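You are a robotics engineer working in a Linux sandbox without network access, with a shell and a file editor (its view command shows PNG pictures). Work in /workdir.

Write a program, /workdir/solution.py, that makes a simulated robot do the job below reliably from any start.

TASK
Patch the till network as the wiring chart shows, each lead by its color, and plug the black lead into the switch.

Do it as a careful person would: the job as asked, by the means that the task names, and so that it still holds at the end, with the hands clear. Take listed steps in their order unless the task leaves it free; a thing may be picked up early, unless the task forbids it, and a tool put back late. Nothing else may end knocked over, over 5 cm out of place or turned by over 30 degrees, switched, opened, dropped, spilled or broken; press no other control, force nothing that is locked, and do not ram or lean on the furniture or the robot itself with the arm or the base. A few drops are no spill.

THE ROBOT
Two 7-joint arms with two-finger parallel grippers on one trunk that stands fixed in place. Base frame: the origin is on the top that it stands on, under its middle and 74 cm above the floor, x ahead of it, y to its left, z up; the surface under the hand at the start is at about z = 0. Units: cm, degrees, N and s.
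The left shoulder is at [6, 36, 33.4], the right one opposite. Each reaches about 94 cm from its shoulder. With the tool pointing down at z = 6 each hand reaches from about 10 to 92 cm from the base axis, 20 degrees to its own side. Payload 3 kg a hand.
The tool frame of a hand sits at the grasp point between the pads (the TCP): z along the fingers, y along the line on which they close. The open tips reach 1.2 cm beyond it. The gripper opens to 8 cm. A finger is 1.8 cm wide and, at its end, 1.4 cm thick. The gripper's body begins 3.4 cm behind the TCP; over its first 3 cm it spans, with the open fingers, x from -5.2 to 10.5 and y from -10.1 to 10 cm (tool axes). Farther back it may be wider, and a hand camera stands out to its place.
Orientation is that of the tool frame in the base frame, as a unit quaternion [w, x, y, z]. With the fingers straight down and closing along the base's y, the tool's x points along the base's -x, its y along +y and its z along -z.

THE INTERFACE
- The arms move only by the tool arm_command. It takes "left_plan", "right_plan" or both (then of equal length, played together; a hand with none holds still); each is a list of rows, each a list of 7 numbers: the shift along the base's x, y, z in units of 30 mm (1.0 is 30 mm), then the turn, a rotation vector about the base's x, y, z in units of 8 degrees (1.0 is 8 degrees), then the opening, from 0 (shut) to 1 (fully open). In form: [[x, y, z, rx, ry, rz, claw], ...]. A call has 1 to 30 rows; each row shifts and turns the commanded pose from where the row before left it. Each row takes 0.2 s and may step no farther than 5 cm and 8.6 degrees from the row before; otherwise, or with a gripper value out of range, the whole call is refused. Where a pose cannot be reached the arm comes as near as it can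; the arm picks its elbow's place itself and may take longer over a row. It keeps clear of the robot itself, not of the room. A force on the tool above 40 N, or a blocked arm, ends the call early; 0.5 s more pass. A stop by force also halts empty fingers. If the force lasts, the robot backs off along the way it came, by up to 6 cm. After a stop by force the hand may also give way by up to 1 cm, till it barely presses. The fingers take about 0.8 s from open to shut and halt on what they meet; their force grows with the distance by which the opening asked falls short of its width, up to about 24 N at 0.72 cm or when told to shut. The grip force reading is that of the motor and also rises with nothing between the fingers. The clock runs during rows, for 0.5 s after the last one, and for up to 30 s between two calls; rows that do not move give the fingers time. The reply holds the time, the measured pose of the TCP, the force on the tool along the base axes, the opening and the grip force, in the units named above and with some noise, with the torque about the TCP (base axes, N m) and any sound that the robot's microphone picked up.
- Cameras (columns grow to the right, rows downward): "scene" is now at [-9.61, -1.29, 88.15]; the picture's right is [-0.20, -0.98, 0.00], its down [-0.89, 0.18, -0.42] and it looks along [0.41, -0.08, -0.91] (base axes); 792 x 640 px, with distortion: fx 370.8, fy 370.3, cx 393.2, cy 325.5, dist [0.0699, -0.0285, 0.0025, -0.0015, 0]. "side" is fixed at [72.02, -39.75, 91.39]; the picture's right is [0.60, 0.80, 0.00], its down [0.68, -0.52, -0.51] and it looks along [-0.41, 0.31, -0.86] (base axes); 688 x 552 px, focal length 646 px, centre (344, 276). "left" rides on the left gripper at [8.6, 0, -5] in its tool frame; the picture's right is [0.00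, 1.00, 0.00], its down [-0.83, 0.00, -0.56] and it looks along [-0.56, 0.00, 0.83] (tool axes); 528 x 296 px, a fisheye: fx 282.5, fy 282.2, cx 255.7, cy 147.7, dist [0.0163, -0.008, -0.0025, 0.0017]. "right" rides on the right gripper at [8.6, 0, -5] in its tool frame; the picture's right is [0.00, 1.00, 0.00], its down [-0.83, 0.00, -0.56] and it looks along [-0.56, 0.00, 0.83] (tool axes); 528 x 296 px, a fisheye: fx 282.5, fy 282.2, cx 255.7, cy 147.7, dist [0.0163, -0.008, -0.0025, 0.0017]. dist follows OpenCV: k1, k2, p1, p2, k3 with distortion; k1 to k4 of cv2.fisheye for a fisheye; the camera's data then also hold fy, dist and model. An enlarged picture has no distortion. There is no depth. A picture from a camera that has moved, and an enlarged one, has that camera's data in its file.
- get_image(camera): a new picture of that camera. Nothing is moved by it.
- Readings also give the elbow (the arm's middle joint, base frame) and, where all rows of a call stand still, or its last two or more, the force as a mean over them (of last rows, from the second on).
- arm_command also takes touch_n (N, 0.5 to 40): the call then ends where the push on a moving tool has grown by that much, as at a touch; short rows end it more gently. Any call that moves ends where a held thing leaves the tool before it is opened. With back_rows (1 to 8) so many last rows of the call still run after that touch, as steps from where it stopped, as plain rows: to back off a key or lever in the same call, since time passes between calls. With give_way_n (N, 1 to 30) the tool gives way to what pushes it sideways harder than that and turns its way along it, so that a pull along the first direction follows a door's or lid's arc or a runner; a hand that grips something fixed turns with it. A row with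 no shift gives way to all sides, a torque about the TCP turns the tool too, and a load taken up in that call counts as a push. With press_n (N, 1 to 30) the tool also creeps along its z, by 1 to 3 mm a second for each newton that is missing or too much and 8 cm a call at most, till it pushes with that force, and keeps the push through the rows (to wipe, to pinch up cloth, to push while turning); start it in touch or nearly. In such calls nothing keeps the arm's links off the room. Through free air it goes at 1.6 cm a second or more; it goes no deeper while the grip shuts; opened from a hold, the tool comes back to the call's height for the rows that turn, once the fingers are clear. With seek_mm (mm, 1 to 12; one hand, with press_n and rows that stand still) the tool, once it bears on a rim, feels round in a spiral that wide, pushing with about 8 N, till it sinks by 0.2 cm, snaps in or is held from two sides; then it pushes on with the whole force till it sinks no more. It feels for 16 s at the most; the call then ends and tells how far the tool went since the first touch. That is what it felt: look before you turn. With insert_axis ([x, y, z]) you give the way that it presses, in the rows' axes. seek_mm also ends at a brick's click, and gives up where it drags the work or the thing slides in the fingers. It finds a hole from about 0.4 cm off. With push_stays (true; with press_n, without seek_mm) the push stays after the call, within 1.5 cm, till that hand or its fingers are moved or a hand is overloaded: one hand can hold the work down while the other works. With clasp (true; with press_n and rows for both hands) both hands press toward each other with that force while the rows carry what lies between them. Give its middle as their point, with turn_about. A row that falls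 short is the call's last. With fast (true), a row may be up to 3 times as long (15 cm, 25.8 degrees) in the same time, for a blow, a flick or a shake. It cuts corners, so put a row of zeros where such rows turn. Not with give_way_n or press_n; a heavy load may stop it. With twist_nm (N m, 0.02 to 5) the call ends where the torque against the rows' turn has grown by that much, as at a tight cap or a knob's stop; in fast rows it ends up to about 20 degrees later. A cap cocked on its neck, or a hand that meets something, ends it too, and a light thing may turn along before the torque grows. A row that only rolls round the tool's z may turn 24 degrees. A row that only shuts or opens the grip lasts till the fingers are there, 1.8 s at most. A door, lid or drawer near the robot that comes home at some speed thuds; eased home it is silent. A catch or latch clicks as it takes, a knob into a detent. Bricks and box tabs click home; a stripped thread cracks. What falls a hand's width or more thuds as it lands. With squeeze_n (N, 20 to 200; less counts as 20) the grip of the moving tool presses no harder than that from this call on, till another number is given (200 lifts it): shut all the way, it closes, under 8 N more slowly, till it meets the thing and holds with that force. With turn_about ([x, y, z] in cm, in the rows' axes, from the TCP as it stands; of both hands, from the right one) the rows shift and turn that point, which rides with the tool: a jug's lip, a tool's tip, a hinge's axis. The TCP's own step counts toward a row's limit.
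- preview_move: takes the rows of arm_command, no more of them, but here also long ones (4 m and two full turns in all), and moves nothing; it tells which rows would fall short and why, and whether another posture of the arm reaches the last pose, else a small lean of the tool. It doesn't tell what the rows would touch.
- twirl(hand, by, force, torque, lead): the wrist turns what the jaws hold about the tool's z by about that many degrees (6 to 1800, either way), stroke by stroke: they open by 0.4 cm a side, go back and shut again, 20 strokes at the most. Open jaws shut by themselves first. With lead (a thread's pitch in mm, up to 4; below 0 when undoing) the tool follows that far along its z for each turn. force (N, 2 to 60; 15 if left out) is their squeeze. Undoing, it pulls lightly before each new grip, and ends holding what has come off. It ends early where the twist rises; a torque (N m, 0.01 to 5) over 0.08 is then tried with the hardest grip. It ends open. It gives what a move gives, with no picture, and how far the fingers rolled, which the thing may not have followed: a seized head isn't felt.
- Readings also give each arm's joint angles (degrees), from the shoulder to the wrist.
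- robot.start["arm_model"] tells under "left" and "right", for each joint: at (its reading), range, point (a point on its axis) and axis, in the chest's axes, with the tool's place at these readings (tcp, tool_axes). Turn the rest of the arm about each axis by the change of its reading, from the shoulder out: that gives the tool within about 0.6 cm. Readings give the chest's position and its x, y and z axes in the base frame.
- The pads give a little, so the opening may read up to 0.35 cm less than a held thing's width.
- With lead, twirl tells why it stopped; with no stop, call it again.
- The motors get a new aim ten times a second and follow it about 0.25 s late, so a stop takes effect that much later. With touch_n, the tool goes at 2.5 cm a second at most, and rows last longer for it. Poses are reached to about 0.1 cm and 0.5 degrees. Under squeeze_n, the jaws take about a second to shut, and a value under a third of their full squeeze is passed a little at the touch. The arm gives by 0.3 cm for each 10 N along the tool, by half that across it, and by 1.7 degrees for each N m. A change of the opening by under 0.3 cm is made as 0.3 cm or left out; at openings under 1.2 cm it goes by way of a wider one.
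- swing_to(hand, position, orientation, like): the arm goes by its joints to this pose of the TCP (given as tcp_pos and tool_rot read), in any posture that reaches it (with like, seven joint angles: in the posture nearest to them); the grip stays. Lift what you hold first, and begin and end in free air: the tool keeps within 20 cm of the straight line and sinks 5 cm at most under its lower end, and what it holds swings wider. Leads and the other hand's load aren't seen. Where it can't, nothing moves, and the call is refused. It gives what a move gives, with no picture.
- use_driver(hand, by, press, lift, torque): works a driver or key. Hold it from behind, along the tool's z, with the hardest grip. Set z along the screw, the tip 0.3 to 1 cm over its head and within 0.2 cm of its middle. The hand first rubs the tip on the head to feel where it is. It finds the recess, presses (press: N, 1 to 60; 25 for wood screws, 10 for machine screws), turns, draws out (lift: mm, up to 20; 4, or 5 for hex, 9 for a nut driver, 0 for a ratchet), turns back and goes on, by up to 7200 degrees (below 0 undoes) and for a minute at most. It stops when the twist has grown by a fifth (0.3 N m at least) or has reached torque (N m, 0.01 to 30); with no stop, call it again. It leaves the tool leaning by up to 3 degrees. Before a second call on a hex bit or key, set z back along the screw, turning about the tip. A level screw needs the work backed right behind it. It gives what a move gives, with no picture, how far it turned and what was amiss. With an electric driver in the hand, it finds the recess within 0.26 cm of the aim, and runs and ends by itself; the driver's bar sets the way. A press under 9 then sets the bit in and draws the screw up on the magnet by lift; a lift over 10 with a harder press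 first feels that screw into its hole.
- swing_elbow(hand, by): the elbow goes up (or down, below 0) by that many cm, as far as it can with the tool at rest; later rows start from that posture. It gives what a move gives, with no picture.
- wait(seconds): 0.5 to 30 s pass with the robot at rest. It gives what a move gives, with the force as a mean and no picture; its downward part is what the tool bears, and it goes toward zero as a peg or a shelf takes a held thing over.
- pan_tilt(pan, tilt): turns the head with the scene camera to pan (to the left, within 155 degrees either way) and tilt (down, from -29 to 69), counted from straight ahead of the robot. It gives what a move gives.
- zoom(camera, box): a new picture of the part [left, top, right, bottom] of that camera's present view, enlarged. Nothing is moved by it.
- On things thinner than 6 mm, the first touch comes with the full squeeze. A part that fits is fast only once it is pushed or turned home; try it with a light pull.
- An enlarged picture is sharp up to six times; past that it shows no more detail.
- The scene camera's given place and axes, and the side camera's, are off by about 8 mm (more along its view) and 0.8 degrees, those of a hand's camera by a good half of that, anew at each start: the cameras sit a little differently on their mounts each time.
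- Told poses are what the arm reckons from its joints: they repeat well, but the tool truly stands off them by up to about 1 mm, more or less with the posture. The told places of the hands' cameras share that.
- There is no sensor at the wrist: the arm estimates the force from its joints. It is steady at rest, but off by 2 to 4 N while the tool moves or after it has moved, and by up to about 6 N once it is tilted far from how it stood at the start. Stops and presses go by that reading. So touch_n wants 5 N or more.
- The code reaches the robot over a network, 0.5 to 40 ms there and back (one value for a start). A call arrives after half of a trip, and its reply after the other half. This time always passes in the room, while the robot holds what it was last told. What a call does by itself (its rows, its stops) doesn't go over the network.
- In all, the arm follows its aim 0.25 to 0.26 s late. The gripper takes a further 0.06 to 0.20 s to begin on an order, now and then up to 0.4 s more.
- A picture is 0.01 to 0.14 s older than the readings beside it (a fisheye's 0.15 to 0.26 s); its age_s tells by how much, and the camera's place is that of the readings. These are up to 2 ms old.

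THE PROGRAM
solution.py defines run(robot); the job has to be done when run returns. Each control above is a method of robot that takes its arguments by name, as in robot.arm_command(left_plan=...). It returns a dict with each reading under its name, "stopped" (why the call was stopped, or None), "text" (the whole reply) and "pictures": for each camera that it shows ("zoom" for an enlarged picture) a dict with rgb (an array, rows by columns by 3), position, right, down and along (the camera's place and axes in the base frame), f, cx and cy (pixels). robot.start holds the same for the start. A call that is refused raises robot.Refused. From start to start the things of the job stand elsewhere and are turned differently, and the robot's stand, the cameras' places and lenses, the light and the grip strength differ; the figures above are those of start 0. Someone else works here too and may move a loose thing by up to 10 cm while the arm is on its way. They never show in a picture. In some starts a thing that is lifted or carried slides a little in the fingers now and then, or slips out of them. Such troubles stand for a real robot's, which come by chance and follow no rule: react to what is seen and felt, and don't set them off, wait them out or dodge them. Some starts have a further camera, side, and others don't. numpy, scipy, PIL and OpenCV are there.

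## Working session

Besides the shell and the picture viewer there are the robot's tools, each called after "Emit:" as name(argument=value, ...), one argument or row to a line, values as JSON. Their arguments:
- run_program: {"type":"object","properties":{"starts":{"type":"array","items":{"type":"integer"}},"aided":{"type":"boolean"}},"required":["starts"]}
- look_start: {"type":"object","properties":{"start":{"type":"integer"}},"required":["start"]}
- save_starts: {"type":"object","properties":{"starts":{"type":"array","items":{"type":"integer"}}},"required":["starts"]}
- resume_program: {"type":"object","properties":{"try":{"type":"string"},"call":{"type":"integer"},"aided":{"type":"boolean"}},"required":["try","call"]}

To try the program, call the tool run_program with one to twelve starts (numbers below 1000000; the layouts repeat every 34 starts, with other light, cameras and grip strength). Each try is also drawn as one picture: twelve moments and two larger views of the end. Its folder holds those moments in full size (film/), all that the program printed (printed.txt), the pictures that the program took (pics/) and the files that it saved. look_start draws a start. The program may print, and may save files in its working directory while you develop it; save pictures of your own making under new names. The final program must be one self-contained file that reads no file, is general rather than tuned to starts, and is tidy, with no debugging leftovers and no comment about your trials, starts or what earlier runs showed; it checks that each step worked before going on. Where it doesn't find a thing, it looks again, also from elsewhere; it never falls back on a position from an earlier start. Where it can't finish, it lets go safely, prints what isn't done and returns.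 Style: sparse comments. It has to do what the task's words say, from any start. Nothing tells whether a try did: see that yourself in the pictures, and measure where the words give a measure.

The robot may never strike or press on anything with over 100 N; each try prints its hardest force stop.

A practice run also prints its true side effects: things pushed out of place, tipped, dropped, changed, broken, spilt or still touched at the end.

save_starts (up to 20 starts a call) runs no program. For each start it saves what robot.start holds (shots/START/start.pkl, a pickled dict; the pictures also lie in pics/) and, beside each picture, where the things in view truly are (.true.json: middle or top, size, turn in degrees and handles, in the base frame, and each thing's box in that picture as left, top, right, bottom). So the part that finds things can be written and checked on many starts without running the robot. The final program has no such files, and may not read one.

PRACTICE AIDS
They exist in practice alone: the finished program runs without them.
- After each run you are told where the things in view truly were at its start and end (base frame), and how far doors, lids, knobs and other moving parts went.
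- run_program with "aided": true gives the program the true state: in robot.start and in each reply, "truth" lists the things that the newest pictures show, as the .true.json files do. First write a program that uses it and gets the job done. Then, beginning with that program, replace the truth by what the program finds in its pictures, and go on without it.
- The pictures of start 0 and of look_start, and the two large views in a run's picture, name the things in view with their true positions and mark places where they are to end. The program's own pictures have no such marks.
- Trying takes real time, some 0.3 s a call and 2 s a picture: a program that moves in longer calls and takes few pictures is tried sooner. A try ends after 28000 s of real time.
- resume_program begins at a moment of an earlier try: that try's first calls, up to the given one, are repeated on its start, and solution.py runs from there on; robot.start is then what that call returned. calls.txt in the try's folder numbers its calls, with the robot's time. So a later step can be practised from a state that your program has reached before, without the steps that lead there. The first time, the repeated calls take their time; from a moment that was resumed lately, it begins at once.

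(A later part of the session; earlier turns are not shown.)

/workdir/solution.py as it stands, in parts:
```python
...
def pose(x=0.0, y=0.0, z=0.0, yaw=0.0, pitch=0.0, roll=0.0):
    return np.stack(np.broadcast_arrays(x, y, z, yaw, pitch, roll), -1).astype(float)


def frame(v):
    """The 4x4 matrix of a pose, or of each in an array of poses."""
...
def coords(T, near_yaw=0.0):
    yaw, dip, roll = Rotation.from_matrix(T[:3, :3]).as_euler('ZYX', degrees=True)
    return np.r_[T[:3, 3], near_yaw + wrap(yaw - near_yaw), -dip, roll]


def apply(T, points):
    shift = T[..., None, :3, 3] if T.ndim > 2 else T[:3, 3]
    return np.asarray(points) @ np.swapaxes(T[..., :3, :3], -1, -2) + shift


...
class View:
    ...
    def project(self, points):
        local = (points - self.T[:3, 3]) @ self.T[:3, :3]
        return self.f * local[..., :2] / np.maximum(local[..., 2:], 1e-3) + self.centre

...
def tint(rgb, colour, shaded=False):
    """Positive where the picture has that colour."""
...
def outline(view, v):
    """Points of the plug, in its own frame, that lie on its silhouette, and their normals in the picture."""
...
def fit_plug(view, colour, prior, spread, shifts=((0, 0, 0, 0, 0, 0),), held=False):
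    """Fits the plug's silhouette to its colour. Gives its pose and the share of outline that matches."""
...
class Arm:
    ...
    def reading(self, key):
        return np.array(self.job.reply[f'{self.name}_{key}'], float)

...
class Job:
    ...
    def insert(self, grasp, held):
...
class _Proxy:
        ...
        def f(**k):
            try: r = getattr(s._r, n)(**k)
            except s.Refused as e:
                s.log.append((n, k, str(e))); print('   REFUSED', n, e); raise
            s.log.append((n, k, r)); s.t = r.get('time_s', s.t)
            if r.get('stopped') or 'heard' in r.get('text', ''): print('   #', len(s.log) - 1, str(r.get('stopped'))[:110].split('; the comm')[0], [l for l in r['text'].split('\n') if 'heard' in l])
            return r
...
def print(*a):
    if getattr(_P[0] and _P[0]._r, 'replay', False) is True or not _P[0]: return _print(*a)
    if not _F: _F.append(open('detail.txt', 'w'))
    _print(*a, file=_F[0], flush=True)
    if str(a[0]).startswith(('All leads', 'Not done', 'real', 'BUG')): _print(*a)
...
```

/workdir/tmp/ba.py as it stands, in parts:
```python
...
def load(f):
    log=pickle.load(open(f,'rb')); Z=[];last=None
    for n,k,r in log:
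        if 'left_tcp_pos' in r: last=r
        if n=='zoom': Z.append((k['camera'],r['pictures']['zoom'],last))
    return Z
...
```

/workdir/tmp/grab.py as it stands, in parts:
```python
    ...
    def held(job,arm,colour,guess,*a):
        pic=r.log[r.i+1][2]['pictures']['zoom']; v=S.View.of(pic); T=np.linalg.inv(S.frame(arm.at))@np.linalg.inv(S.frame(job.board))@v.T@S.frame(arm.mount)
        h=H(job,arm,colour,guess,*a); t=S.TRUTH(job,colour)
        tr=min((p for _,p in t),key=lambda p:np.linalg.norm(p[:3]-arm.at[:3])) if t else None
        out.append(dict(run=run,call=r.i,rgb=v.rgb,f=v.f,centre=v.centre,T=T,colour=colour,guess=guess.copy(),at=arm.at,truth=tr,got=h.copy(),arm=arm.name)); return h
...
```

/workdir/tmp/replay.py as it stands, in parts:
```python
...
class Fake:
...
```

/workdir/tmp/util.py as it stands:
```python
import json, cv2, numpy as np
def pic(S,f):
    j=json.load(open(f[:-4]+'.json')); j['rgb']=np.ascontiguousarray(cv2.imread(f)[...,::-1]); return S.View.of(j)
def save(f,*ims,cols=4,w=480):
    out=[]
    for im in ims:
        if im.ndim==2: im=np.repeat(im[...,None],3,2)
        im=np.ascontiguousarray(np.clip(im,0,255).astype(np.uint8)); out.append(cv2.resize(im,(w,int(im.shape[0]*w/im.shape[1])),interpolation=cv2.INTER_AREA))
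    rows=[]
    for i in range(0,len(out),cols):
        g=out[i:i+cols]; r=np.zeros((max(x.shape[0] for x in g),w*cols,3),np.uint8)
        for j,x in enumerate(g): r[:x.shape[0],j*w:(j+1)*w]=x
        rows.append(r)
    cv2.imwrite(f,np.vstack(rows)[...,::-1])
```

View /workdir/tmp/a.png

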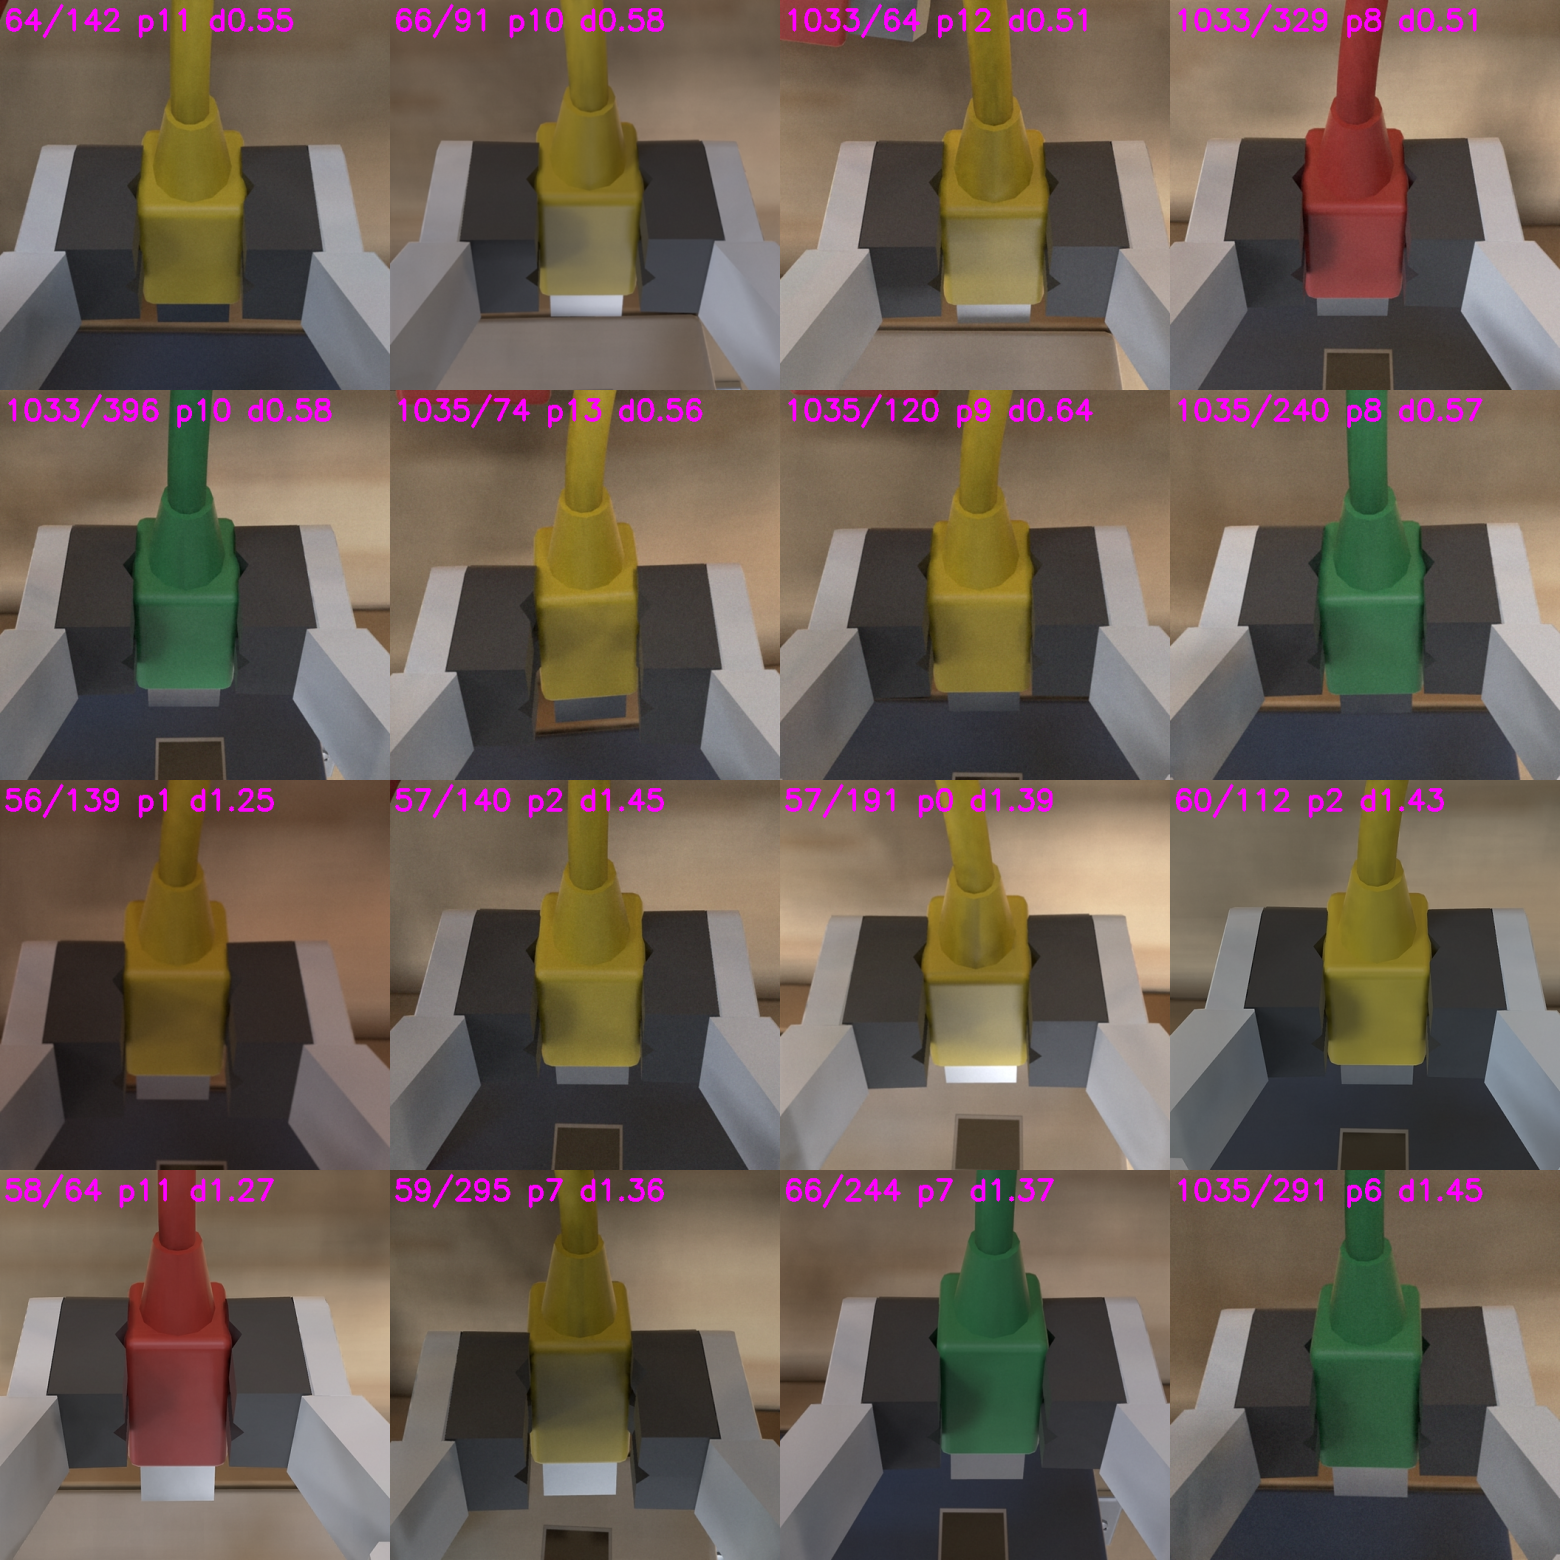

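```bash
cd /workdir; df -h . | tail -1; for r in runs/*; do if [ -f $r/log.pkl ]; then n=$(cat $r/printed.txt $r/detail.txt 2>/dev/null | grep -c "held.*err"); [ $n -gt 0 ] && echo -n "$r:$n "; fi; done; echo; ls tmp/*.py tmp/*.pkl; grep -n "def tint" -A28 src/p1_base.py; cat src/x5.py | head -50; cat mk.sh
```

```text
/dev/vda        252G   18G   64G  22% /
runs/014_start0:14 runs/016_start0:14 runs/016_start1:14 runs/016_start11:14 runs/016_start27:17 runs/017_start10:14 runs/017_start17:14 runs/017_start18:15 runs/017_start2:14 runs/017_start24:14 runs/017_start27:14 runs/017_start29:35 runs/017_start3:14 runs/017_start4:15 runs/017_start7:84 runs/017_start8:16 runs/017_start9:12 runs/024_start12:14 runs/024_start13:24 runs/024_start14:15 runs/024_start15:14 runs/024_start16:10 runs/024_start19:23 runs/024_start29:13 runs/024_start4:16 runs/024_start5:12 runs/024_start6:19 runs/024_start7:2 runs/024_start9:14 runs/029_start20:14 runs/029_start21:17 runs/029_start22:14 runs/029_start23:14 runs/029_start25:15 runs/029_start26:19 runs/029_start28:14 runs/029_start30:19 runs/029_start31:14 runs/029_start32:14 runs/029_start33:19 runs/029_start7:14 
tmp/ba.py
tmp/ba0.pkl
tmp/bench_017_start10.pkl
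tmp/bench_017_start18.pkl
tmp/bench_017_start24.pkl
tmp/bench_017_start27.pkl
tmp/bench_017_start29.pkl
tmp/bench_017_start3.pkl
tmp/bench_017_start4.pkl
tmp/bench_017_start9.pkl
tmp/blk_lib.py
tmp/cab_lib.py
tmp/calls.py
tmp/chart_lib.py
tmp/charts.pkl
tmp/cmp0.pkl
tmp/cmp1.pkl
tmp/dev.py
tmp/dev_old.py
tmp/drags.py
tmp/e.py
tmp/e1.py
tmp/e2.py
tmp/e3.py
tmp/e4.py
tmp/e40.py
tmp/e41.py
tmp/e42.py
tmp/e43.py
tmp/e44.py
tmp/e5.py
tmp/e6.py
tmp/ed.py
tmp/final_v1.py
tmp/g_snag.py
tmp/geo.py
tmp/grab.py
tmp/grab2.py
tmp/held_016_start0.pkl
tmp/held_016_start1.pkl
tmp/held_016_start11.pkl
tmp/held_016_start27.pkl
tmp/held_017_start10.pkl
tmp/held_017_start17.pkl
tmp/held_017_start18.pkl
tmp/held_017_start2.pkl
tmp/held_017_start24.pkl
tmp/held_017_start27.pkl
tmp/held_017_start29.pkl
tmp/held_017_start3.pkl
tmp/held_017_start4.pkl
tmp/held_017_start8.pkl
tmp/ins.py
tmp/ins2.py
tmp/j6.pkl
tmp/lens.py
tmp/lib.py
tmp/lib0.py
tmp/lib1.py
tmp/mont.py
tmp/mont2.py
tmp/nolog.py
tmp/pics.py
tmp/pl.py
tmp/rect.py
tmp/replay.py
tmp/rolls.py
tmp/rp.py
tmp/rr.py
tmp/s1037.pkl
tmp/scenes.py
tmp/show.py
tmp/snag.pkl
tmp/st.py
tmp/state.py
tmp/t1037.py
tmp/t_blk.py
tmp/t_blk2.py
tmp/t_blk3.py
tmp/t_blk4.py
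tmp/t_cab.py
tmp/t_cab2.py
tmp/t_chart.py
tmp/t_cmp.py
tmp/t_ease.py
tmp/t_fit.py
tmp/t_held.py
tmp/t_held2.py
tmp/t_held3.py
tmp/t_j6.py
tmp/t_miss.py
tmp/t_pin.py
tmp/t_reg.py
tmp/t_rib.py
tmp/t_rib2.py
tmp/t_route.py
tmp/t_shape.py
tmp/t_shape2.py
tmp/t_snag.py
tmp/t_snag2.py
tmp/t_state.py
tmp/t_survey.py
tmp/t_wb.py
tmp/t_wind.py
tmp/tile.py
tmp/tri.py
tmp/util.py
tmp/v1.py
tmp/v2.py
165:def tint(rgb, colour, shaded=False):
166-    """Positive where the picture has that colour."""
167-    smooth = cv2.GaussianBlur(rgb.astype(np.float32), (0, 0), 0.8)
168-    log = np.log(smooth + 8)
169-    warm, gold = log[..., 0] - log[..., 1], log[..., 1] - log[..., 2]
170-    if colour == 'red':
171-        return np.minimum(warm - 0.42, warm - gold - 0.25)
172-    if colour == 'green':
173-        return 2 * np.minimum(-warm - 0.15, gold + 0.02)
174-    if colour == 'yellow':
175-        return np.minimum(gold - 1.5 * warm - 0.33, 2 * (warm + 0.1))
176-    if colour == 'blue':
177-        return np.minimum(-warm - gold - 0.3, -gold - 0.1)
178-    if colour == 'grey':
179-        return 0.22 - np.abs(warm) - np.abs(gold)
180-    wood = np.abs(warm + gold - sum(WOOD)) < 0.12
181-    darkness = (np.median(log[..., 0][wood]) if wood.any() else 5.0) - log.max(-1)
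182-    # Where black plastic mirrors the light it is a bluish grey, hardly darker than the wood.
183-    least = 0.6 if shaded else np.interp(warm + gold, [-0.07, 0.1], [0.13, 0.4])
184-    return np.minimum(darkness - least, 0.205 + 0.07 * np.clip(darkness, 0, 1.6) - np.abs(warm) - np.abs(gold))
185-
186-
187-def blobs(mask):
188-    """The mask's connected parts as arrays of (row, column), largest first."""
189-    labels, _ = ndi.label(mask, np.ones((3, 3)))
190-    parts = [np.argwhere(labels[box] == n + 1) + [box[0].start, box[1].start]
191-             for n, box in enumerate(ndi.find_objects(labels))]
192-    return sorted(parts, key=len, reverse=True)
193-


def run(robot):
    job = Job(robot)
    job.prepare()
    ends = job.survey(job.scene_zoom(block([-34, 8], [20, -66], [0])), PATCH_COLOURS, [])
    count = 0
    for plug, port in ends:
        if plug.hidden or len(plug.cable) < 20: continue
        others = without(job.marks, plug)
        n = 5
        yaw = bearing(plug.cable[n - 2] - plug.cable[n + 2])
        hand = pose(*plug.cable[n], 1.45, yaw)
        if covered(others, hand[None], 3.5, 4)[0] > 2 or not job.clear(backed(hand, 0)[None], 0.0)[0]: continue
        arm = min(job.arms, key=lambda a: a.effort(hand))
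        if arm.effort(hand) > 0.97: continue
        travel, tip = [(0.9, 0.25), (1.3, 0.25), (1.3, 0.05), (0.9, 0.38)][count % 4]
        count += 1
        try:
            arm.travel(backed(hand, 6), 0.0)
            for k in range(4):
                view = arm.look(CLOSE)
                bench = Bench(view.above_fingers(), (hand[0] - 11, hand[0] + 11), (hand[1] - 11, hand[1] + 11), 0.1, set())
                seen = min(bench.plugs[plug.colour], key=lambda p: norm(p.pose[:2] - plug.pose[:2]))
                place, match = fit_plug(view, plug.colour, seen.pose, [1, 1, 0.08, 15, 3, 4])
                DBG('ROLL', plug.colour, travel, tip, k, place, round(match, 2), 'side', on_its_side(view, place))
                if k == 3: break
                cable = bench.centred(plug.colour, plug.cable)
                plug = Plug(plug.colour, place, cable)
                left = heading(hand[3] + 90)
                start = pose(*(cable[n] + left * (0.7 - travel / 4)), tip + 1.2, hand[3])
                arm.go(start + pose(z=1.5), rest=2)
                aim = start + np.r_[(arm.aim - arm.at)[:3], 0, 0, 0]
                arm.move(aim, step=0.5, rest=2)
                DBG('   pressed', arm.force, arm.at - start)
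                arm.move(aim + pose(*(left * travel)), step=0.15, rest=2)
                DBG('   rolled', arm.force, arm.at - start)
                arm.move(arm.aim + pose(z=1), step=0.5)
                arm.go(backed(hand, 6), rest=2)
        except (Trouble, ValueError) as t:
            print(t)
        arm.park()
#!/bin/bash
cd /workdir/src; cat p1_base.py p2_leads.py p3_arm.py p4_setup.py p5_plan.py p6_act.py "$@" dbg.py > /workdir/solution.py
```

```bash
cd /workdir; cat tmp/replay.py; cat > tmp/heldlib.py <<'E'
"""heldlib.py RUN...: stores held views (hand frame), guesses and the true pose"""
import sys, importlib.util, io, contextlib, os; sys.path.insert(0,'tmp')
from replay import *
os.makedirs('tmp/hl',exist_ok=True)
for run in sys.argv[1:]:
    sp=importlib.util.spec_from_file_location('S',f'runs/{run}/solution.py'); S=importlib.util.module_from_spec(sp); sys.modules['S']=S; sp.loader.exec_module(S)
    out=[]; r=Fake('runs/'+run); F=S.fit_held; H=S.Job.held_pose; cur={}
    def fit_held(view,colour,guess):
        res=F(view,colour,guess); j,arm=cur['j'],cur['arm']; tr=None
        t=r.log[r.i][2].get('truth')
        if t:
            t=t['things'] if isinstance(t,dict) else t; c=[]
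            for x in t:
                if 'plug' in x['name'] and x['name'].startswith(colour):
                    yaw=x['yaw']+90; p=np.array(x['centre'],float); pitch=x['tilt']-90
                    T=S.frame(S.pose(*p,yaw,pitch))@S.frame(S.pose(0.7 if colour=='black' else 0.6))
                    c.append(S.coords(S.inv(S.frame(arm.at))@S.inv(S.frame(j.board))@T))
            if c: tr=min(c,key=lambda v:np.linalg.norm(v[:3]))
        out.append(dict(run=run,call=r.i,view=(view.rgb,view.f,view.centre,view.T),colour=colour,guess=np.array(guess),fit=res[0].copy(),match=res[1],truth=tr,width=float(arm.reading('gripper_width')),hand=arm.at))
        return res
    def held_pose(j,arm,*a):
        cur.update(j=j,arm=arm); return H(j,arm,*a)
    S.fit_held=fit_held; S.Job.held_pose=held_pose
    try:
        with contextlib.redirect_stdout(io.StringIO()): S.run(r)
    except End: pass
    pickle.dump(out,open(f'tmp/hl/{run}.pkl','wb')); print(run,len(out),r.i,len(r.log),flush=True)
E
(python3 tmp/heldlib.py $(ls runs | grep ^029_) > tmp/o1.txt 2>&1 &  python3 tmp/heldlib.py 024_start12 024_start13 024_start14 024_start15 024_start16 024_start19 024_start4 024_start5 024_start6 024_start9 039_start1033 039_start1035 039_start1045 > tmp/o2.txt 2>&1; wait); cat tmp/o1.txt tmp/o2.txt
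```

```text
import pickle, sys, runpy, numpy as np
class Refused(Exception): pass
class End(BaseException): pass
class Fake:
    replay=True; Refused=Refused
    def __init__(s,run,upto=None):
        s.log=pickle.load(open(f'{run}/log.pkl','rb')); s.start=s.log[0][2]; s.i=0; s.upto=upto or len(s.log)-1
    def __getattr__(s,n):
        def f(**k):
            s.i+=1
            if s.i>s.upto: raise End()
            m,kk,r=s.log[s.i]
            if m!=n: print('DIVERGED at',s.i,m,n); raise End()
            if isinstance(r,str): raise Refused(r)
            return r
        return f
Still running in the background as job /tmp/bash_jobs.1000/064911292c9e (pid 14822).
```

```bash
cd /workdir; cat tmp/o1.txt tmp/o2.txt; cat > tmp/hl_stat.py <<'E'
import pickle,glob,numpy as np
np.set_printoptions(precision=2,suppress=True,linewidth=200)
D=[d for f in sorted(glob.glob('tmp/hl/*.pkl')) for d in pickle.load(open(f,'rb'))]
T=[d for d in D if d['truth'] is not None and d['colour']!='black' and np.linalg.norm(d['truth'][:3])<4]
E=np.array([d['fit']-d['truth'] for d in T]); print(len(T),E.mean(0),E.std(0))
print('guess',np.mean([d['guess']-d['truth'] for d in T],0),np.std([d['guess']-d['truth'] for d in T],0))
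for d in T:
    e=d['fit']-d['truth']
    if abs(e[4])>4.5 or abs(d['guess'][0]-d['truth'][0])>0.25: print(d['run'],d['call'],d['colour'],'guess',d['guess'][[0,2,4]],'fit',d['fit'][[0,2,4]],'true',d['truth'][[0,2,4]],round(d['match'],2))
E
python3 tmp/hl_stat.py
```

```text
029_start20 14 510 511
029_start21 17 417 418
029_start22 14 311 312
029_start23 14 329 330
029_start25 15 321 322
029_start26 19 599 600
029_start28 14 316 317
029_start30 19 391 392
029_start31 14 346 347
029_start32 14 307 308
029_start33 19 372 373
029_start7 14 342 343
024_start12 14 419 420
024_start13 24 828 829
024_start14 15 309 310
024_start15 14 355 356
024_start16 10 496 497
024_start19 23 396 397
024_start4 16 908 909
024_start5 12 493 494
024_start6 19 325 326
024_start9 14 381 382
039_start1033 24 517 518
039_start1035 24 913 914
039_start1045 19 385 386
305 [0.04 0.02 0.02 0.85 1.71 0.86] [ 0.25  0.1   0.09 33.89  4.63  3.14]
guess [ 0.02  0.01 -0.    0.95  0.39  0.06] [ 0.27  0.1   0.09 33.84  4.35  1.46]
024_start12 57 yellow guess [ 1.56 -0.72 -1.69] fit [ 1.56 -0.62 10.44] true [ 1.68 -0.79  0.08] 0.98
024_start12 63 yellow guess [ 1.56 -0.62 10.44] fit [ 1.56 -0.78  4.71] true [ 1.71 -0.76 -0.67] 0.98
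024_start12 102 yellow guess [ 1.62 -1.08 -0.23] fit [ 1.62 -0.87  5.37] true [ 1.69 -0.98  0.22] 1.0
024_start13 57 yellow guess [ 1.65 -0.62 -1.85] fit [ 1.84 -0.71  8.61] true [ 1.87 -0.66  0.01] 1.0
024_start13 61 yellow guess [ 1.84 -0.71  8.61] fit [ 1.98 -0.67  9.84] true [ 1.91 -0.66  0.48] 1.0
024_start13 70 yellow guess [ 1.68 -0.67  9.84] fit [ 1.91 -0.67 13.07] true [ 1.86 -0.72  1.75] 0.99
024_start13 79 yellow guess [ 1.61 -0.67 13.07] fit [ 1.84 -0.56 18.01] true [ 1.88 -0.65  3.85] 0.99
024_start13 251 red guess [  1.15  -1.13 -10.38] fit [  1.15  -0.98 -11.05] true [  1.49  -1.15 -11.29] 0.97
024_start13 257 red guess [  1.21  -0.98 -11.05] fit [ 1.21 -0.85 -8.67] true [ 1.48 -1.12 -9.9 ] 0.97
024_start13 331 green guess [  1.54  -1.13 -19.44] fit [  1.54  -1.07 -11.08] true [  0.29  -1.12 -18.88] 0.84
024_start13 336 green guess [  1.54  -1.07 -11.08] fit [  1.54  -1.02 -13.93] true [ 0.3  -0.85  3.11] 0.85
024_start13 342 green guess [  1.24  -1.02 -13.93] fit [  1.24  -0.97 -17.84] true [ 0.29 -0.82  9.86] 0.9
024_start13 348 green guess [  1.19  -0.97 -17.84] fit [  1.19  -0.94 -13.07] true [ 0.35 -0.71 18.8 ] 0.93
024_start13 639 green guess [ 1.58 -0.81 -5.37] fit [ 1.58 -0.77 -4.11] true [ 0.67 -0.7  -9.97] 0.82
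024_start13 643 green guess [ 1.58 -0.77 -4.11] fit [ 1.58 -0.72 -2.84] true [ 0.67 -0.62 -5.74] 0.9
024_start13 649 green guess [ 1.28 -0.72 -2.84] fit [ 1.28 -0.68 -7.57] true [ 0.67 -0.68 -8.49] 0.94
024_start13 655 green guess [ 1.19 -0.68 -7.57] fit [ 1.19 -0.55 -5.04] true [ 0.68 -0.73 -5.32] 0.99
024_start16 62 red guess [ 1.62 -0.63  2.26] fit [ 1.69 -0.56  7.88] true [ 1.77 -0.65  0.07] 0.95
024_start16 252 yellow guess [ 1.56 -0.67  1.22] fit [ 1.64 -0.54  8.46] true [ 1.65 -0.64  0.14] 0.97
024_start19 59 yellow guess [ 1.54 -0.92 -6.49] fit [ 1.54 -0.71  1.36] true [ 1.6  -0.9  -6.76] 0.99
024_start19 63 yellow guess [ 1.54 -0.71  1.36] fit [ 1.54 -0.46 25.44] true [ 1.92 -0.73 18.25] 0.97
024_start19 88 yellow guess [ 1.67 -0.51  1.79] fit [ 1.69 -0.4  14.95] true [ 1.82 -0.45  2.91] 1.0
024_start19 92 yellow guess [ 1.69 -0.4  14.95] fit [ 1.69 -0.4  11.48] true [ 1.87 -0.51  3.05] 0.99
024_start19 98 yellow guess [ 1.39 -0.4  11.48] fit [ 1.81 -0.34 17.22] true [ 1.84 -0.48  3.63] 0.98
024_start19 104 yellow guess [ 1.81 -0.34 17.22] fit [ 1.81 -0.36 15.97] true [ 1.83 -0.4   4.03] 0.99
024_start19 154 yellow guess [ 1.65 -0.69 -0.01] fit [ 1.65 -0.62  9.23] true [ 1.63 -0.75  0.15] 0.98
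024_start19 158 yellow guess [ 1.65 -0.62  9.23] fit [ 1.65 -0.63 10.34] true [ 1.6  -0.7  -0.06] 0.98
024_start19 167 yellow guess [ 1.35 -0.63 10.34] fit [ 1.57 -0.41  8.14] true [ 1.67 -0.59  3.35] 0.99
024_start19 173 yellow guess [ 1.6  -0.41  8.14] fit [ 1.6  -0.38 13.84] true [ 1.63 -0.65  3.07] 0.97
024_start19 263 red guess [  1.28  -1.42 -12.57] fit [  1.5   -1.49 -15.42] true [  1.57  -1.55 -15.27] 1.0
024_start4 63 yellow guess [ 1.64 -1.21 -0.17] fit [ 1.64 -1.61 14.01] true [ 1.27 -1.58 10.74] 0.96
024_start4 508 green guess [ 1.6  -0.71  0.33] fit [ 1.6  -0.67 -0.65] true [ 0.31 -0.65 -0.03] 0.96
024_start4 512 green guess [ 1.6  -0.67 -0.65] fit [ 1.6  -0.69  0.13] true [ 0.35 -0.61  1.68] 0.93
024_start4 822 green guess [ 1.7  -0.73 -0.75] fit [ 1.7  -0.73 -0.28] true [ 0.26 -0.7   0.  ] 0.85
024_start4 826 green guess [ 1.7  -0.73 -0.28] fit [ 1.7  -0.74  4.73] true [ 0.44 -0.69  4.23] 0.81
024_start5 159 red guess [ 1.64 -0.6  -0.58] fit [ 1.64 -0.57  5.65] true [ 1.79 -0.62 -0.01] 0.96
024_start5 228 green guess [ 1.6  -0.58  0.55] fit [ 1.64 -0.56  5.57] true [ 1.7  -0.6   0.57] 0.91
024_start6 92 yellow guess [ 1.6  -1.36  0.02] fit [ 1.6  -1.25  6.66] true [ 1.79 -1.31  0.01] 0.92
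024_start6 96 yellow guess [ 1.6  -1.25  6.66] fit [ 1.6  -1.13  7.46] true [ 1.79 -1.3   0.58] 1.0
024_start6 102 yellow guess [ 1.3  -1.13  7.46] fit [ 1.53 -1.14  6.91] true [ 1.78 -1.34  0.61] 1.0
024_start6 108 yellow guess [ 1.23 -1.14  6.91] fit [ 1.62 -1.15 14.65] true [ 1.71 -1.32  0.91] 1.0
024_start6 138 yellow guess [ 1.59 -0.7  -2.87] fit [ 1.65 -0.68  5.72] true [ 1.68 -0.69 -1.  ] 0.86
024_start6 142 yellow guess [ 1.65 -0.68  5.72] fit [ 1.65 -0.61  5.92] true [ 1.7  -0.7  -1.17] 0.97
024_start6 193 red guess [ 1.63 -0.66  0.52] fit [ 1.63 -0.65 10.79] true [ 1.72 -0.7  -0.02] 0.95
024_start9 302 red guess [  1.3   -1.67 -31.2 ] fit [  1.3   -1.99 -36.58] true [  1.34  -1.54 -27.13] 0.79
029_start20 152 yellow guess [ 1.56 -0.69 -0.25] fit [ 1.56 -0.66  9.31] true [ 1.7  -0.72 -0.  ] 0.95
029_start20 156 yellow guess [ 1.56 -0.66  9.31] fit [ 1.6  -0.57  9.17] true [ 1.63 -0.72  0.39] 0.96
029_start20 181 green guess [ 1.52 -0.57 -0.93] fit [ 1.52 -0.53  7.55] true [ 1.65 -0.6  -0.09] 0.86
029_start20 430 green guess [ 1.64 -0.58  1.06] fit [ 1.64 -0.48  4.76] true [ 0.46 -0.46  7.12] 0.95
029_start20 434 green guess [ 1.64 -0.48  4.76] fit [ 1.64 -0.42  6.86] true [ 0.49 -0.52  0.19] 0.97
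029_start22 62 red guess [ 1.59 -0.85 -3.42] fit [ 1.59 -0.93 -1.34] true [ 1.63 -1.03 -6.54] 0.96
029_start25 193 green guess [  1.36  -1.32 -10.8 ] fit [  1.42  -1.26 -14.42] true [  1.66  -1.39 -13.82] 0.91
029_start26 62 yellow guess [ 1.64 -0.81 -3.81] fit [ 1.64 -0.83  6.57] true [ 1.84 -0.87 -3.9 ] 0.97
029_start26 71 yellow guess [ 1.34 -0.83  6.57] fit [ 1.57 -0.68 10.99] true [ 1.75 -0.83 -1.34] 0.98
029_start26 77 yellow guess [ 1.55 -0.68 10.99] fit [ 1.57 -0.73  7.44] true [ 1.81 -0.83 -1.46] 0.98
029_start26 133 yellow guess [ 1.61 -0.71 -0.99] fit [ 1.61 -0.69  4.62] true [ 1.69 -0.64 -0.15] 0.97
029_start26 157 yellow guess [ 1.62 -1.44 -6.72] fit [ 1.62 -1.17 -2.42] true [ 1.62 -1.38 -7.09] 0.99
029_start26 245 green guess [  1.54  -1.18 -11.71] fit [ 1.54 -1.09 -3.9 ] true [  1.64  -1.18 -13.77] 0.81
029_start26 251 green guess [ 1.24 -1.09 -3.9 ] fit [  1.33  -1.15 -16.32] true [  1.58  -1.22 -13.97] 0.85
029_start26 520 red guess [ 1.57 -1.21 -2.96] fit [ 1.6  -1.14  9.48] true [ 1.8  -1.22 -0.86] 1.0
029_start28 233 yellow guess [ 1.69 -0.58 -0.37] fit [ 1.69 -0.52  9.38] true [ 1.65 -0.58  0.16] 0.96
029_start30 62 red guess [ 1.58 -0.75  0.56] fit [ 1.6  -0.62  8.22] true [ 1.72 -0.78  0.44] 0.96
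029_start30 115 red guess [  1.52  -1.16 -12.27] fit [ 1.52 -0.97  1.19] true [  1.49  -1.09 -12.17] 0.96
029_start30 146 yellow guess [ 1.62 -0.69  0.44] fit [ 1.62 -0.7   6.88] true [ 1.7  -0.7   0.16] 0.99
029_start30 150 yellow guess [ 1.62 -0.7   6.88] fit [ 1.68 -0.54 11.83] true [ 1.73 -0.62 -0.12] 0.98
029_start30 156 yellow guess [ 1.38 -0.54 11.83] fit [ 1.6  -0.56 10.67] true [ 1.66 -0.69 -0.03] 0.99
029_start30 162 yellow guess [ 1.66 -0.56 10.67] fit [ 1.66 -0.58  8.69] true [ 1.67 -0.67  0.33] 0.98
029_start30 193 yellow guess [ 1.64 -1.14  0.55] fit [ 1.09 -0.73  7.46] true [ 0.75 -0.54  4.12] 0.95
029_start30 197 yellow guess [ 1.09 -0.73  7.46] fit [ 1.09 -0.74  7.39] true [ 0.8  -0.59  4.51] 0.96
029_start31 74 red guess [  1.52  -1.81 -13.99] fit [ 1.71 -1.79 -9.21] true [  1.67  -1.87 -14.05] 1.0
029_start32 58 red guess [ 1.57 -0.89 -7.06] fit [ 1.57 -0.77 -2.12] true [ 1.53 -0.9  -6.89] 0.95
029_start33 84 red guess [ 1.59 -1.34 -0.65] fit [ 1.59 -1.21  1.98] true [ 1.85 -1.27 -0.13] 1.0
029_start33 88 red guess [ 1.59 -1.21  1.98] fit [ 1.59 -1.13 -0.82] true [ 1.87 -1.28  2.66] 1.0
029_start33 110 yellow guess [ 1.53 -0.61  0.02] fit [ 1.53 -0.56  9.02] true [ 1.66 -0.61 -0.  ] 0.99
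029_start33 114 yellow guess [ 1.53 -0.56  9.02] fit [ 1.71 -0.51  9.45] true [ 1.77 -0.62  0.17] 0.98
029_start33 123 yellow guess [ 1.41 -0.51  9.45] fit [ 1.55 -0.39 13.3 ] true [ 1.73 -0.57  2.43] 0.97
029_start33 129 yellow guess [ 1.63 -0.39 13.3 ] fit [ 1.63 -0.43 13.34] true [ 1.68 -0.59  2.87] 0.98
029_start33 160 yellow guess [ 1.53 -1.16  0.72] fit [ 1.45 -0.73  6.35] true [ 1.16 -0.59  0.9 ] 0.96
029_start33 164 yellow guess [ 1.45 -0.73  6.35] fit [ 1.45 -0.73  6.76] true [ 1.1  -0.54  1.06] 1.0
029_start33 225 yellow guess [ 1.59 -0.66 -0.22] fit [ 1.59 -0.66  8.32] true [ 1.75 -0.69 -0.  ] 0.98
029_start33 229 yellow guess [ 1.59 -0.66  8.32] fit [ 1.61 -0.47  8.99] true [ 1.65 -0.79  0.34] 0.97
029_start33 292 green guess [ 1.54 -0.95 -7.07] fit [ 1.54 -0.75 -2.26] true [ 1.63 -0.96 -7.14] 0.9
```

```bash
cd /workdir; cat > tmp/hl_show.py <<'E'
import pickle,glob,sys; sys.path.insert(0,'tmp'); sys.path.insert(0,'.')
from util import *
import solution as S
ims=[]
for a in sys.argv[1:]:
    run,c=a.split('/'); d=[d for d in pickle.load(open(f'tmp/hl/{run}.pkl','rb')) if d['call']==int(c)][0]
    v=S.View(*d['view']); im=v.rgb.copy()
    m=(S.tint(im,d['colour'],True)>-S.GLARE).astype(np.uint8); cv2.drawContours(im,cv2.findContours(m,cv2.RETR_LIST,cv2.CHAIN_APPROX_NONE)[0],-1,(255,255,255),1)
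    for p,col in ((d['truth'],(0,255,255)),(d['fit'],(255,0,255))):
        if p is None: continue
        for q in v.project(S.apply(S.frame(p),S.outline(v,p)[0])): cv2.circle(im,tuple(map(int,np.round(q))),1,col,-1)
    h,w=im.shape[:2]; ims.append(im[int(.12*h):int(.9*h),int(.28*w):int(.72*w)].copy()); print(im.shape)
save('tmp/a.png',*ims,cols=len(ims),w=1560//len(ims))
E
python3 tmp/hl_show.py 029_start20/152 029_start33/110 024_start19/154 029_start30/115
```

```text
(528, 528, 3)
(528, 528, 3)
(528, 528, 3)
(528, 528, 3)
```

View /workdir/tmp/a.png

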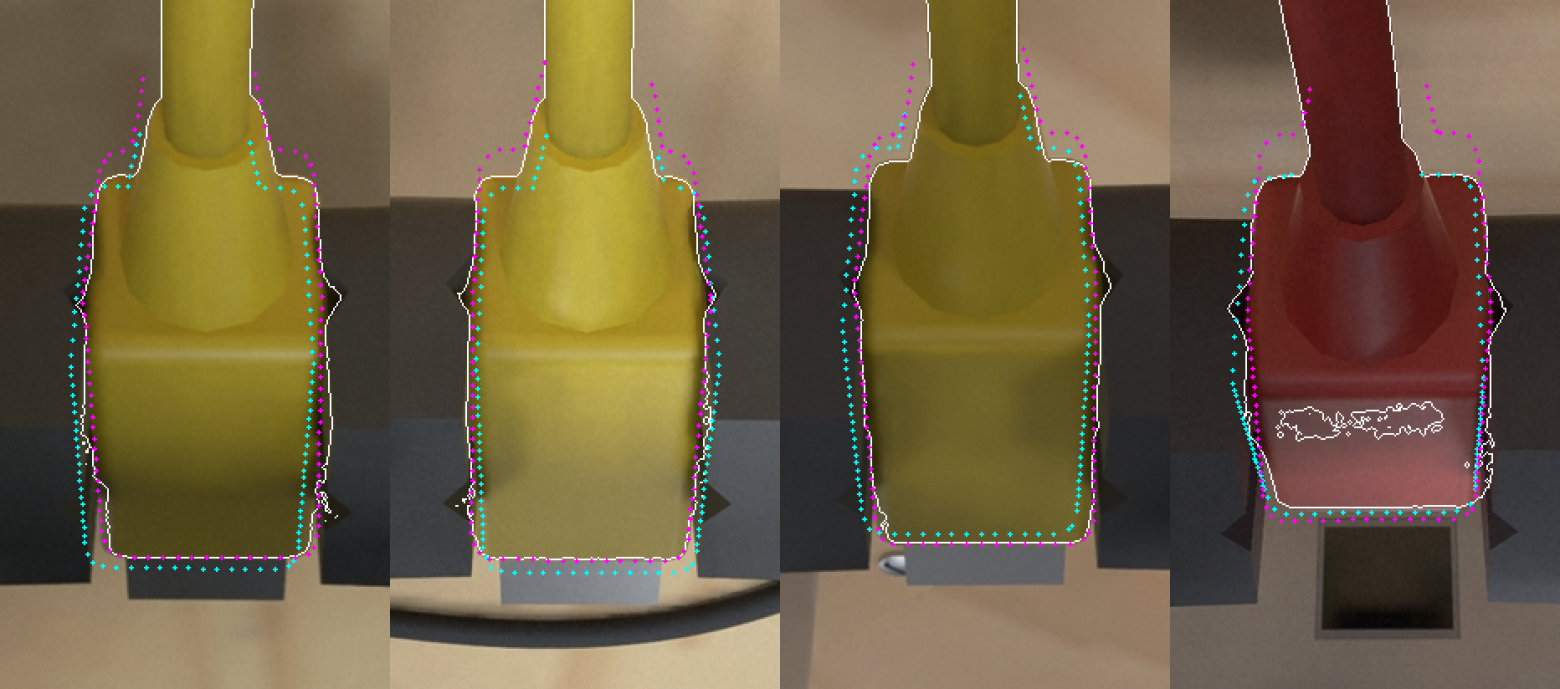

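```bash
cd /workdir; cat > tmp/hl_eval.py <<'E'
import pickle,glob,sys,time; sys.path.insert(0,'tmp'); sys.path.insert(0,'.')
import numpy as np, solution as S
from solution import *
np.set_printoptions(precision=2,suppress=True,linewidth=200)
SH=[pose(), pose(-0.5), pose(0.5), pose(pitch=15), pose(pitch=-15), pose(z=-0.5), pose(1.0), pose(-1.0)]
def old(view,colour,guess): return S.fit_held(view,colour,guess)
def v1(view,colour,guess,lo=-0.25,hi=0.55,sx=0.02,sp=6):
    held, match = fit_plug(view, colour, guess * [1, 0, 1, 0, 1, 1], [0.3, 0.1, 0.2, 1.5, 6, 5], SH, held=True)
    ray = held[:3] - view.T[:3, 3]
    held[:3] -= ray / ray[0] * np.clip(held[0] - guess[0], lo, hi)
    held[4] = guess[4] + (held[4]-guess[4])*0.5
    h,m=fit_plug(view, colour, held, [sx, 0.1, 0.3, 1.0, sp, 2], [pose(), pose(pitch=-10), pose(pitch=10)], held=True)
    return h,match
def v2(view,colour,guess): return v1(view,colour,guess,hi=0.8)
def v3(view,colour,guess):
    return fit_plug(view, colour, guess * [1, 0, 1, 0, 1, 1], [0.03, 0.1, 0.3, 1.5, 6, 4], [pose(), pose(z=-0.4), pose(z=0.4), pose(pitch=15), pose(pitch=-15)], held=True)
def run(f,black=False):
    R=[]
    for fn in sorted(glob.glob('tmp/hl/02*.pkl')):
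        prev=None
        for d in pickle.load(open(fn,'rb')):
            if (d['colour']=='black')!=black: continue
            g=d['guess'].copy()
            if prev is not None and np.allclose(g[1:],prev[0][1:]): g=prev[1]+pose(g[0]-prev[0][0]); 
            h,m=f(View(*d['view']),d['colour'],g); prev=(d['fit'],h.copy())
            t=d['truth']
            if t is not None and norm(t[:3])<4 and abs(t[3])<60: R.append((d['run'],d['call'],d['colour'],g,h,t,m))
    return R
if __name__=='__main__':
  for name in sys.argv[1:]:
    t0=time.time(); black=name.endswith('b'); R=run(globals()[name.rstrip('b')],black); pickle.dump(R,open(f'tmp/hl_{name}.res','wb'))
    nose=1.0 if black else 1.3
    E=np.array([np.r_[r[4]-r[5],(apply(frame(r[4]),[nose,0,0])-apply(frame(r[5]),[nose,0,0]))] for r in R])
    print(name,len(R),'mean',E.mean(0),'\n   std',E.std(0),'pitch>5:',(np.abs(E[:,4])>5).sum(),'tipz>.25',(np.abs(E[:,8])>.25).sum(),'match<.6',sum(r[6]<.6 for r in R),round(time.time()-t0),flush=True)
E
export OMP_NUM_THREADS=1; (python3 tmp/hl_eval.py old v2 oldb v1b > tmp/o1.txt 2>&1 & python3 tmp/hl_eval.py v1 v3 v3b > tmp/o2.txt 2>&1; wait); cat tmp/o1.txt tmp/o2.txt
```

```text
Traceback (most recent call last):
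  File "/workdir/tmp/hl_eval.py", line 34, in <module>
    print(name,len(R),'mean',E.mean(0),'\n   std',E.std(0),'pitch>5:',(np.abs(E[:,4])>5).sum(),'tipz>.25',(np.abs(E[:,8])>.25).sum(),'match<.6',sum(r[6]<.6 for r in R),round(time.time()-t0),flush=True)
    ~~~~~^^^^^^^^^^^^^^^^^^^^^^^^^^^^^^^^^^^^^^^^^^^^^^^^^^^^^^^^^^^^^^^^^^^^^^^^^^^^^^^^^^^^^^^^^^^^^^^^^^^^^^^^^^^^^^^^^^^^^^^^^^^^^^^^^^^^^^^^^^^^^^^^^^^^^^^^^^^^^^^^^^^^^^^^^^^^^^^^^^^^^^^^^^^^^^^^
TypeError: print() got an unexpected keyword argument 'flush'
Traceback (most recent call last):
  File "/workdir/tmp/hl_eval.py", line 34, in <module>
    print(name,len(R),'mean',E.mean(0),'\n   std',E.std(0),'pitch>5:',(np.abs(E[:,4])>5).sum(),'tipz>.25',(np.abs(E[:,8])>.25).sum(),'match<.6',sum(r[6]<.6 for r in R),round(time.time()-t0),flush=True)
    ~~~~~^^^^^^^^^^^^^^^^^^^^^^^^^^^^^^^^^^^^^^^^^^^^^^^^^^^^^^^^^^^^^^^^^^^^^^^^^^^^^^^^^^^^^^^^^^^^^^^^^^^^^^^^^^^^^^^^^^^^^^^^^^^^^^^^^^^^^^^^^^^^^^^^^^^^^^^^^^^^^^^^^^^^^^^^^^^^^^^^^^^^^^^^^^^^^^^^
TypeError: print() got an unexpected keyword argument 'flush'
```

```bash
cd /workdir; sed -i 's/^from solution import \*/from solution import *\nfrom builtins import print/' tmp/hl_eval.py; export OMP_NUM_THREADS=1; (python3 tmp/hl_eval.py old v2 oldb v1b > tmp/o1.txt 2>&1 & python3 tmp/hl_eval.py v1 v3 v3b > tmp/o2.txt 2>&1; wait); cat tmp/o1.txt tmp/o2.txt
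```

```text
old 291 mean [-0.01  0.02  0.02 -0.25  1.99  0.76 -0.02  0.01  0.06] 
   std [0.11 0.09 0.08 0.69 3.73 3.07 0.11 0.09 0.14] pitch>5: 52 tipz>.25 43 match<.6 0 39
v2 291 mean [-0.01  0.02 -0.   -0.25  0.    0.67 -0.01  0.01 -0.  ] 
   std [0.12 0.09 0.07 0.61 1.95 3.09 0.12 0.09 0.07] pitch>5: 6 tipz>.25 3 match<.6 0 68
oldb 43 mean [ 0.01  0.01  0.03 -0.14 -0.75 -0.    0.01  0.01  0.01] 
   std [0.09 0.07 0.06 0.35 1.48 0.59 0.09 0.08 0.06] pitch>5: 1 tipz>.25 1 match<.6 3 7
v1b 43 mean [ 0.04  0.01  0.02 -0.13 -0.53  0.04  0.04  0.01  0.01] 
   std [0.08 0.07 0.07 0.37 1.59 0.54 0.08 0.08 0.07] pitch>5: 1 tipz>.25 2 match<.6 3 14
v1 291 mean [ 0.01  0.02 -0.01 -0.26  0.28  0.72  0.01  0.01 -0.01] 
   std [0.1  0.09 0.06 0.61 1.82 3.09 0.1  0.09 0.07] pitch>5: 5 tipz>.25 3 match<.6 0 58
v3 291 mean [ 0.02  0.02 -0.02 -0.29  0.31  0.65  0.02  0.01 -0.01] 
   std [0.14 0.09 0.08 0.67 1.94 3.07 0.13 0.09 0.08] pitch>5: 8 tipz>.25 4 match<.6 2 40
v3b 43 mean [ 0.06  0.01  0.01 -0.15 -0.27  0.03  0.06  0.01  0.  ] 
   std [0.08 0.07 0.06 0.32 1.4  0.52 0.08 0.07 0.07] pitch>5: 1 tipz>.25 1 match<.6 3 5
```

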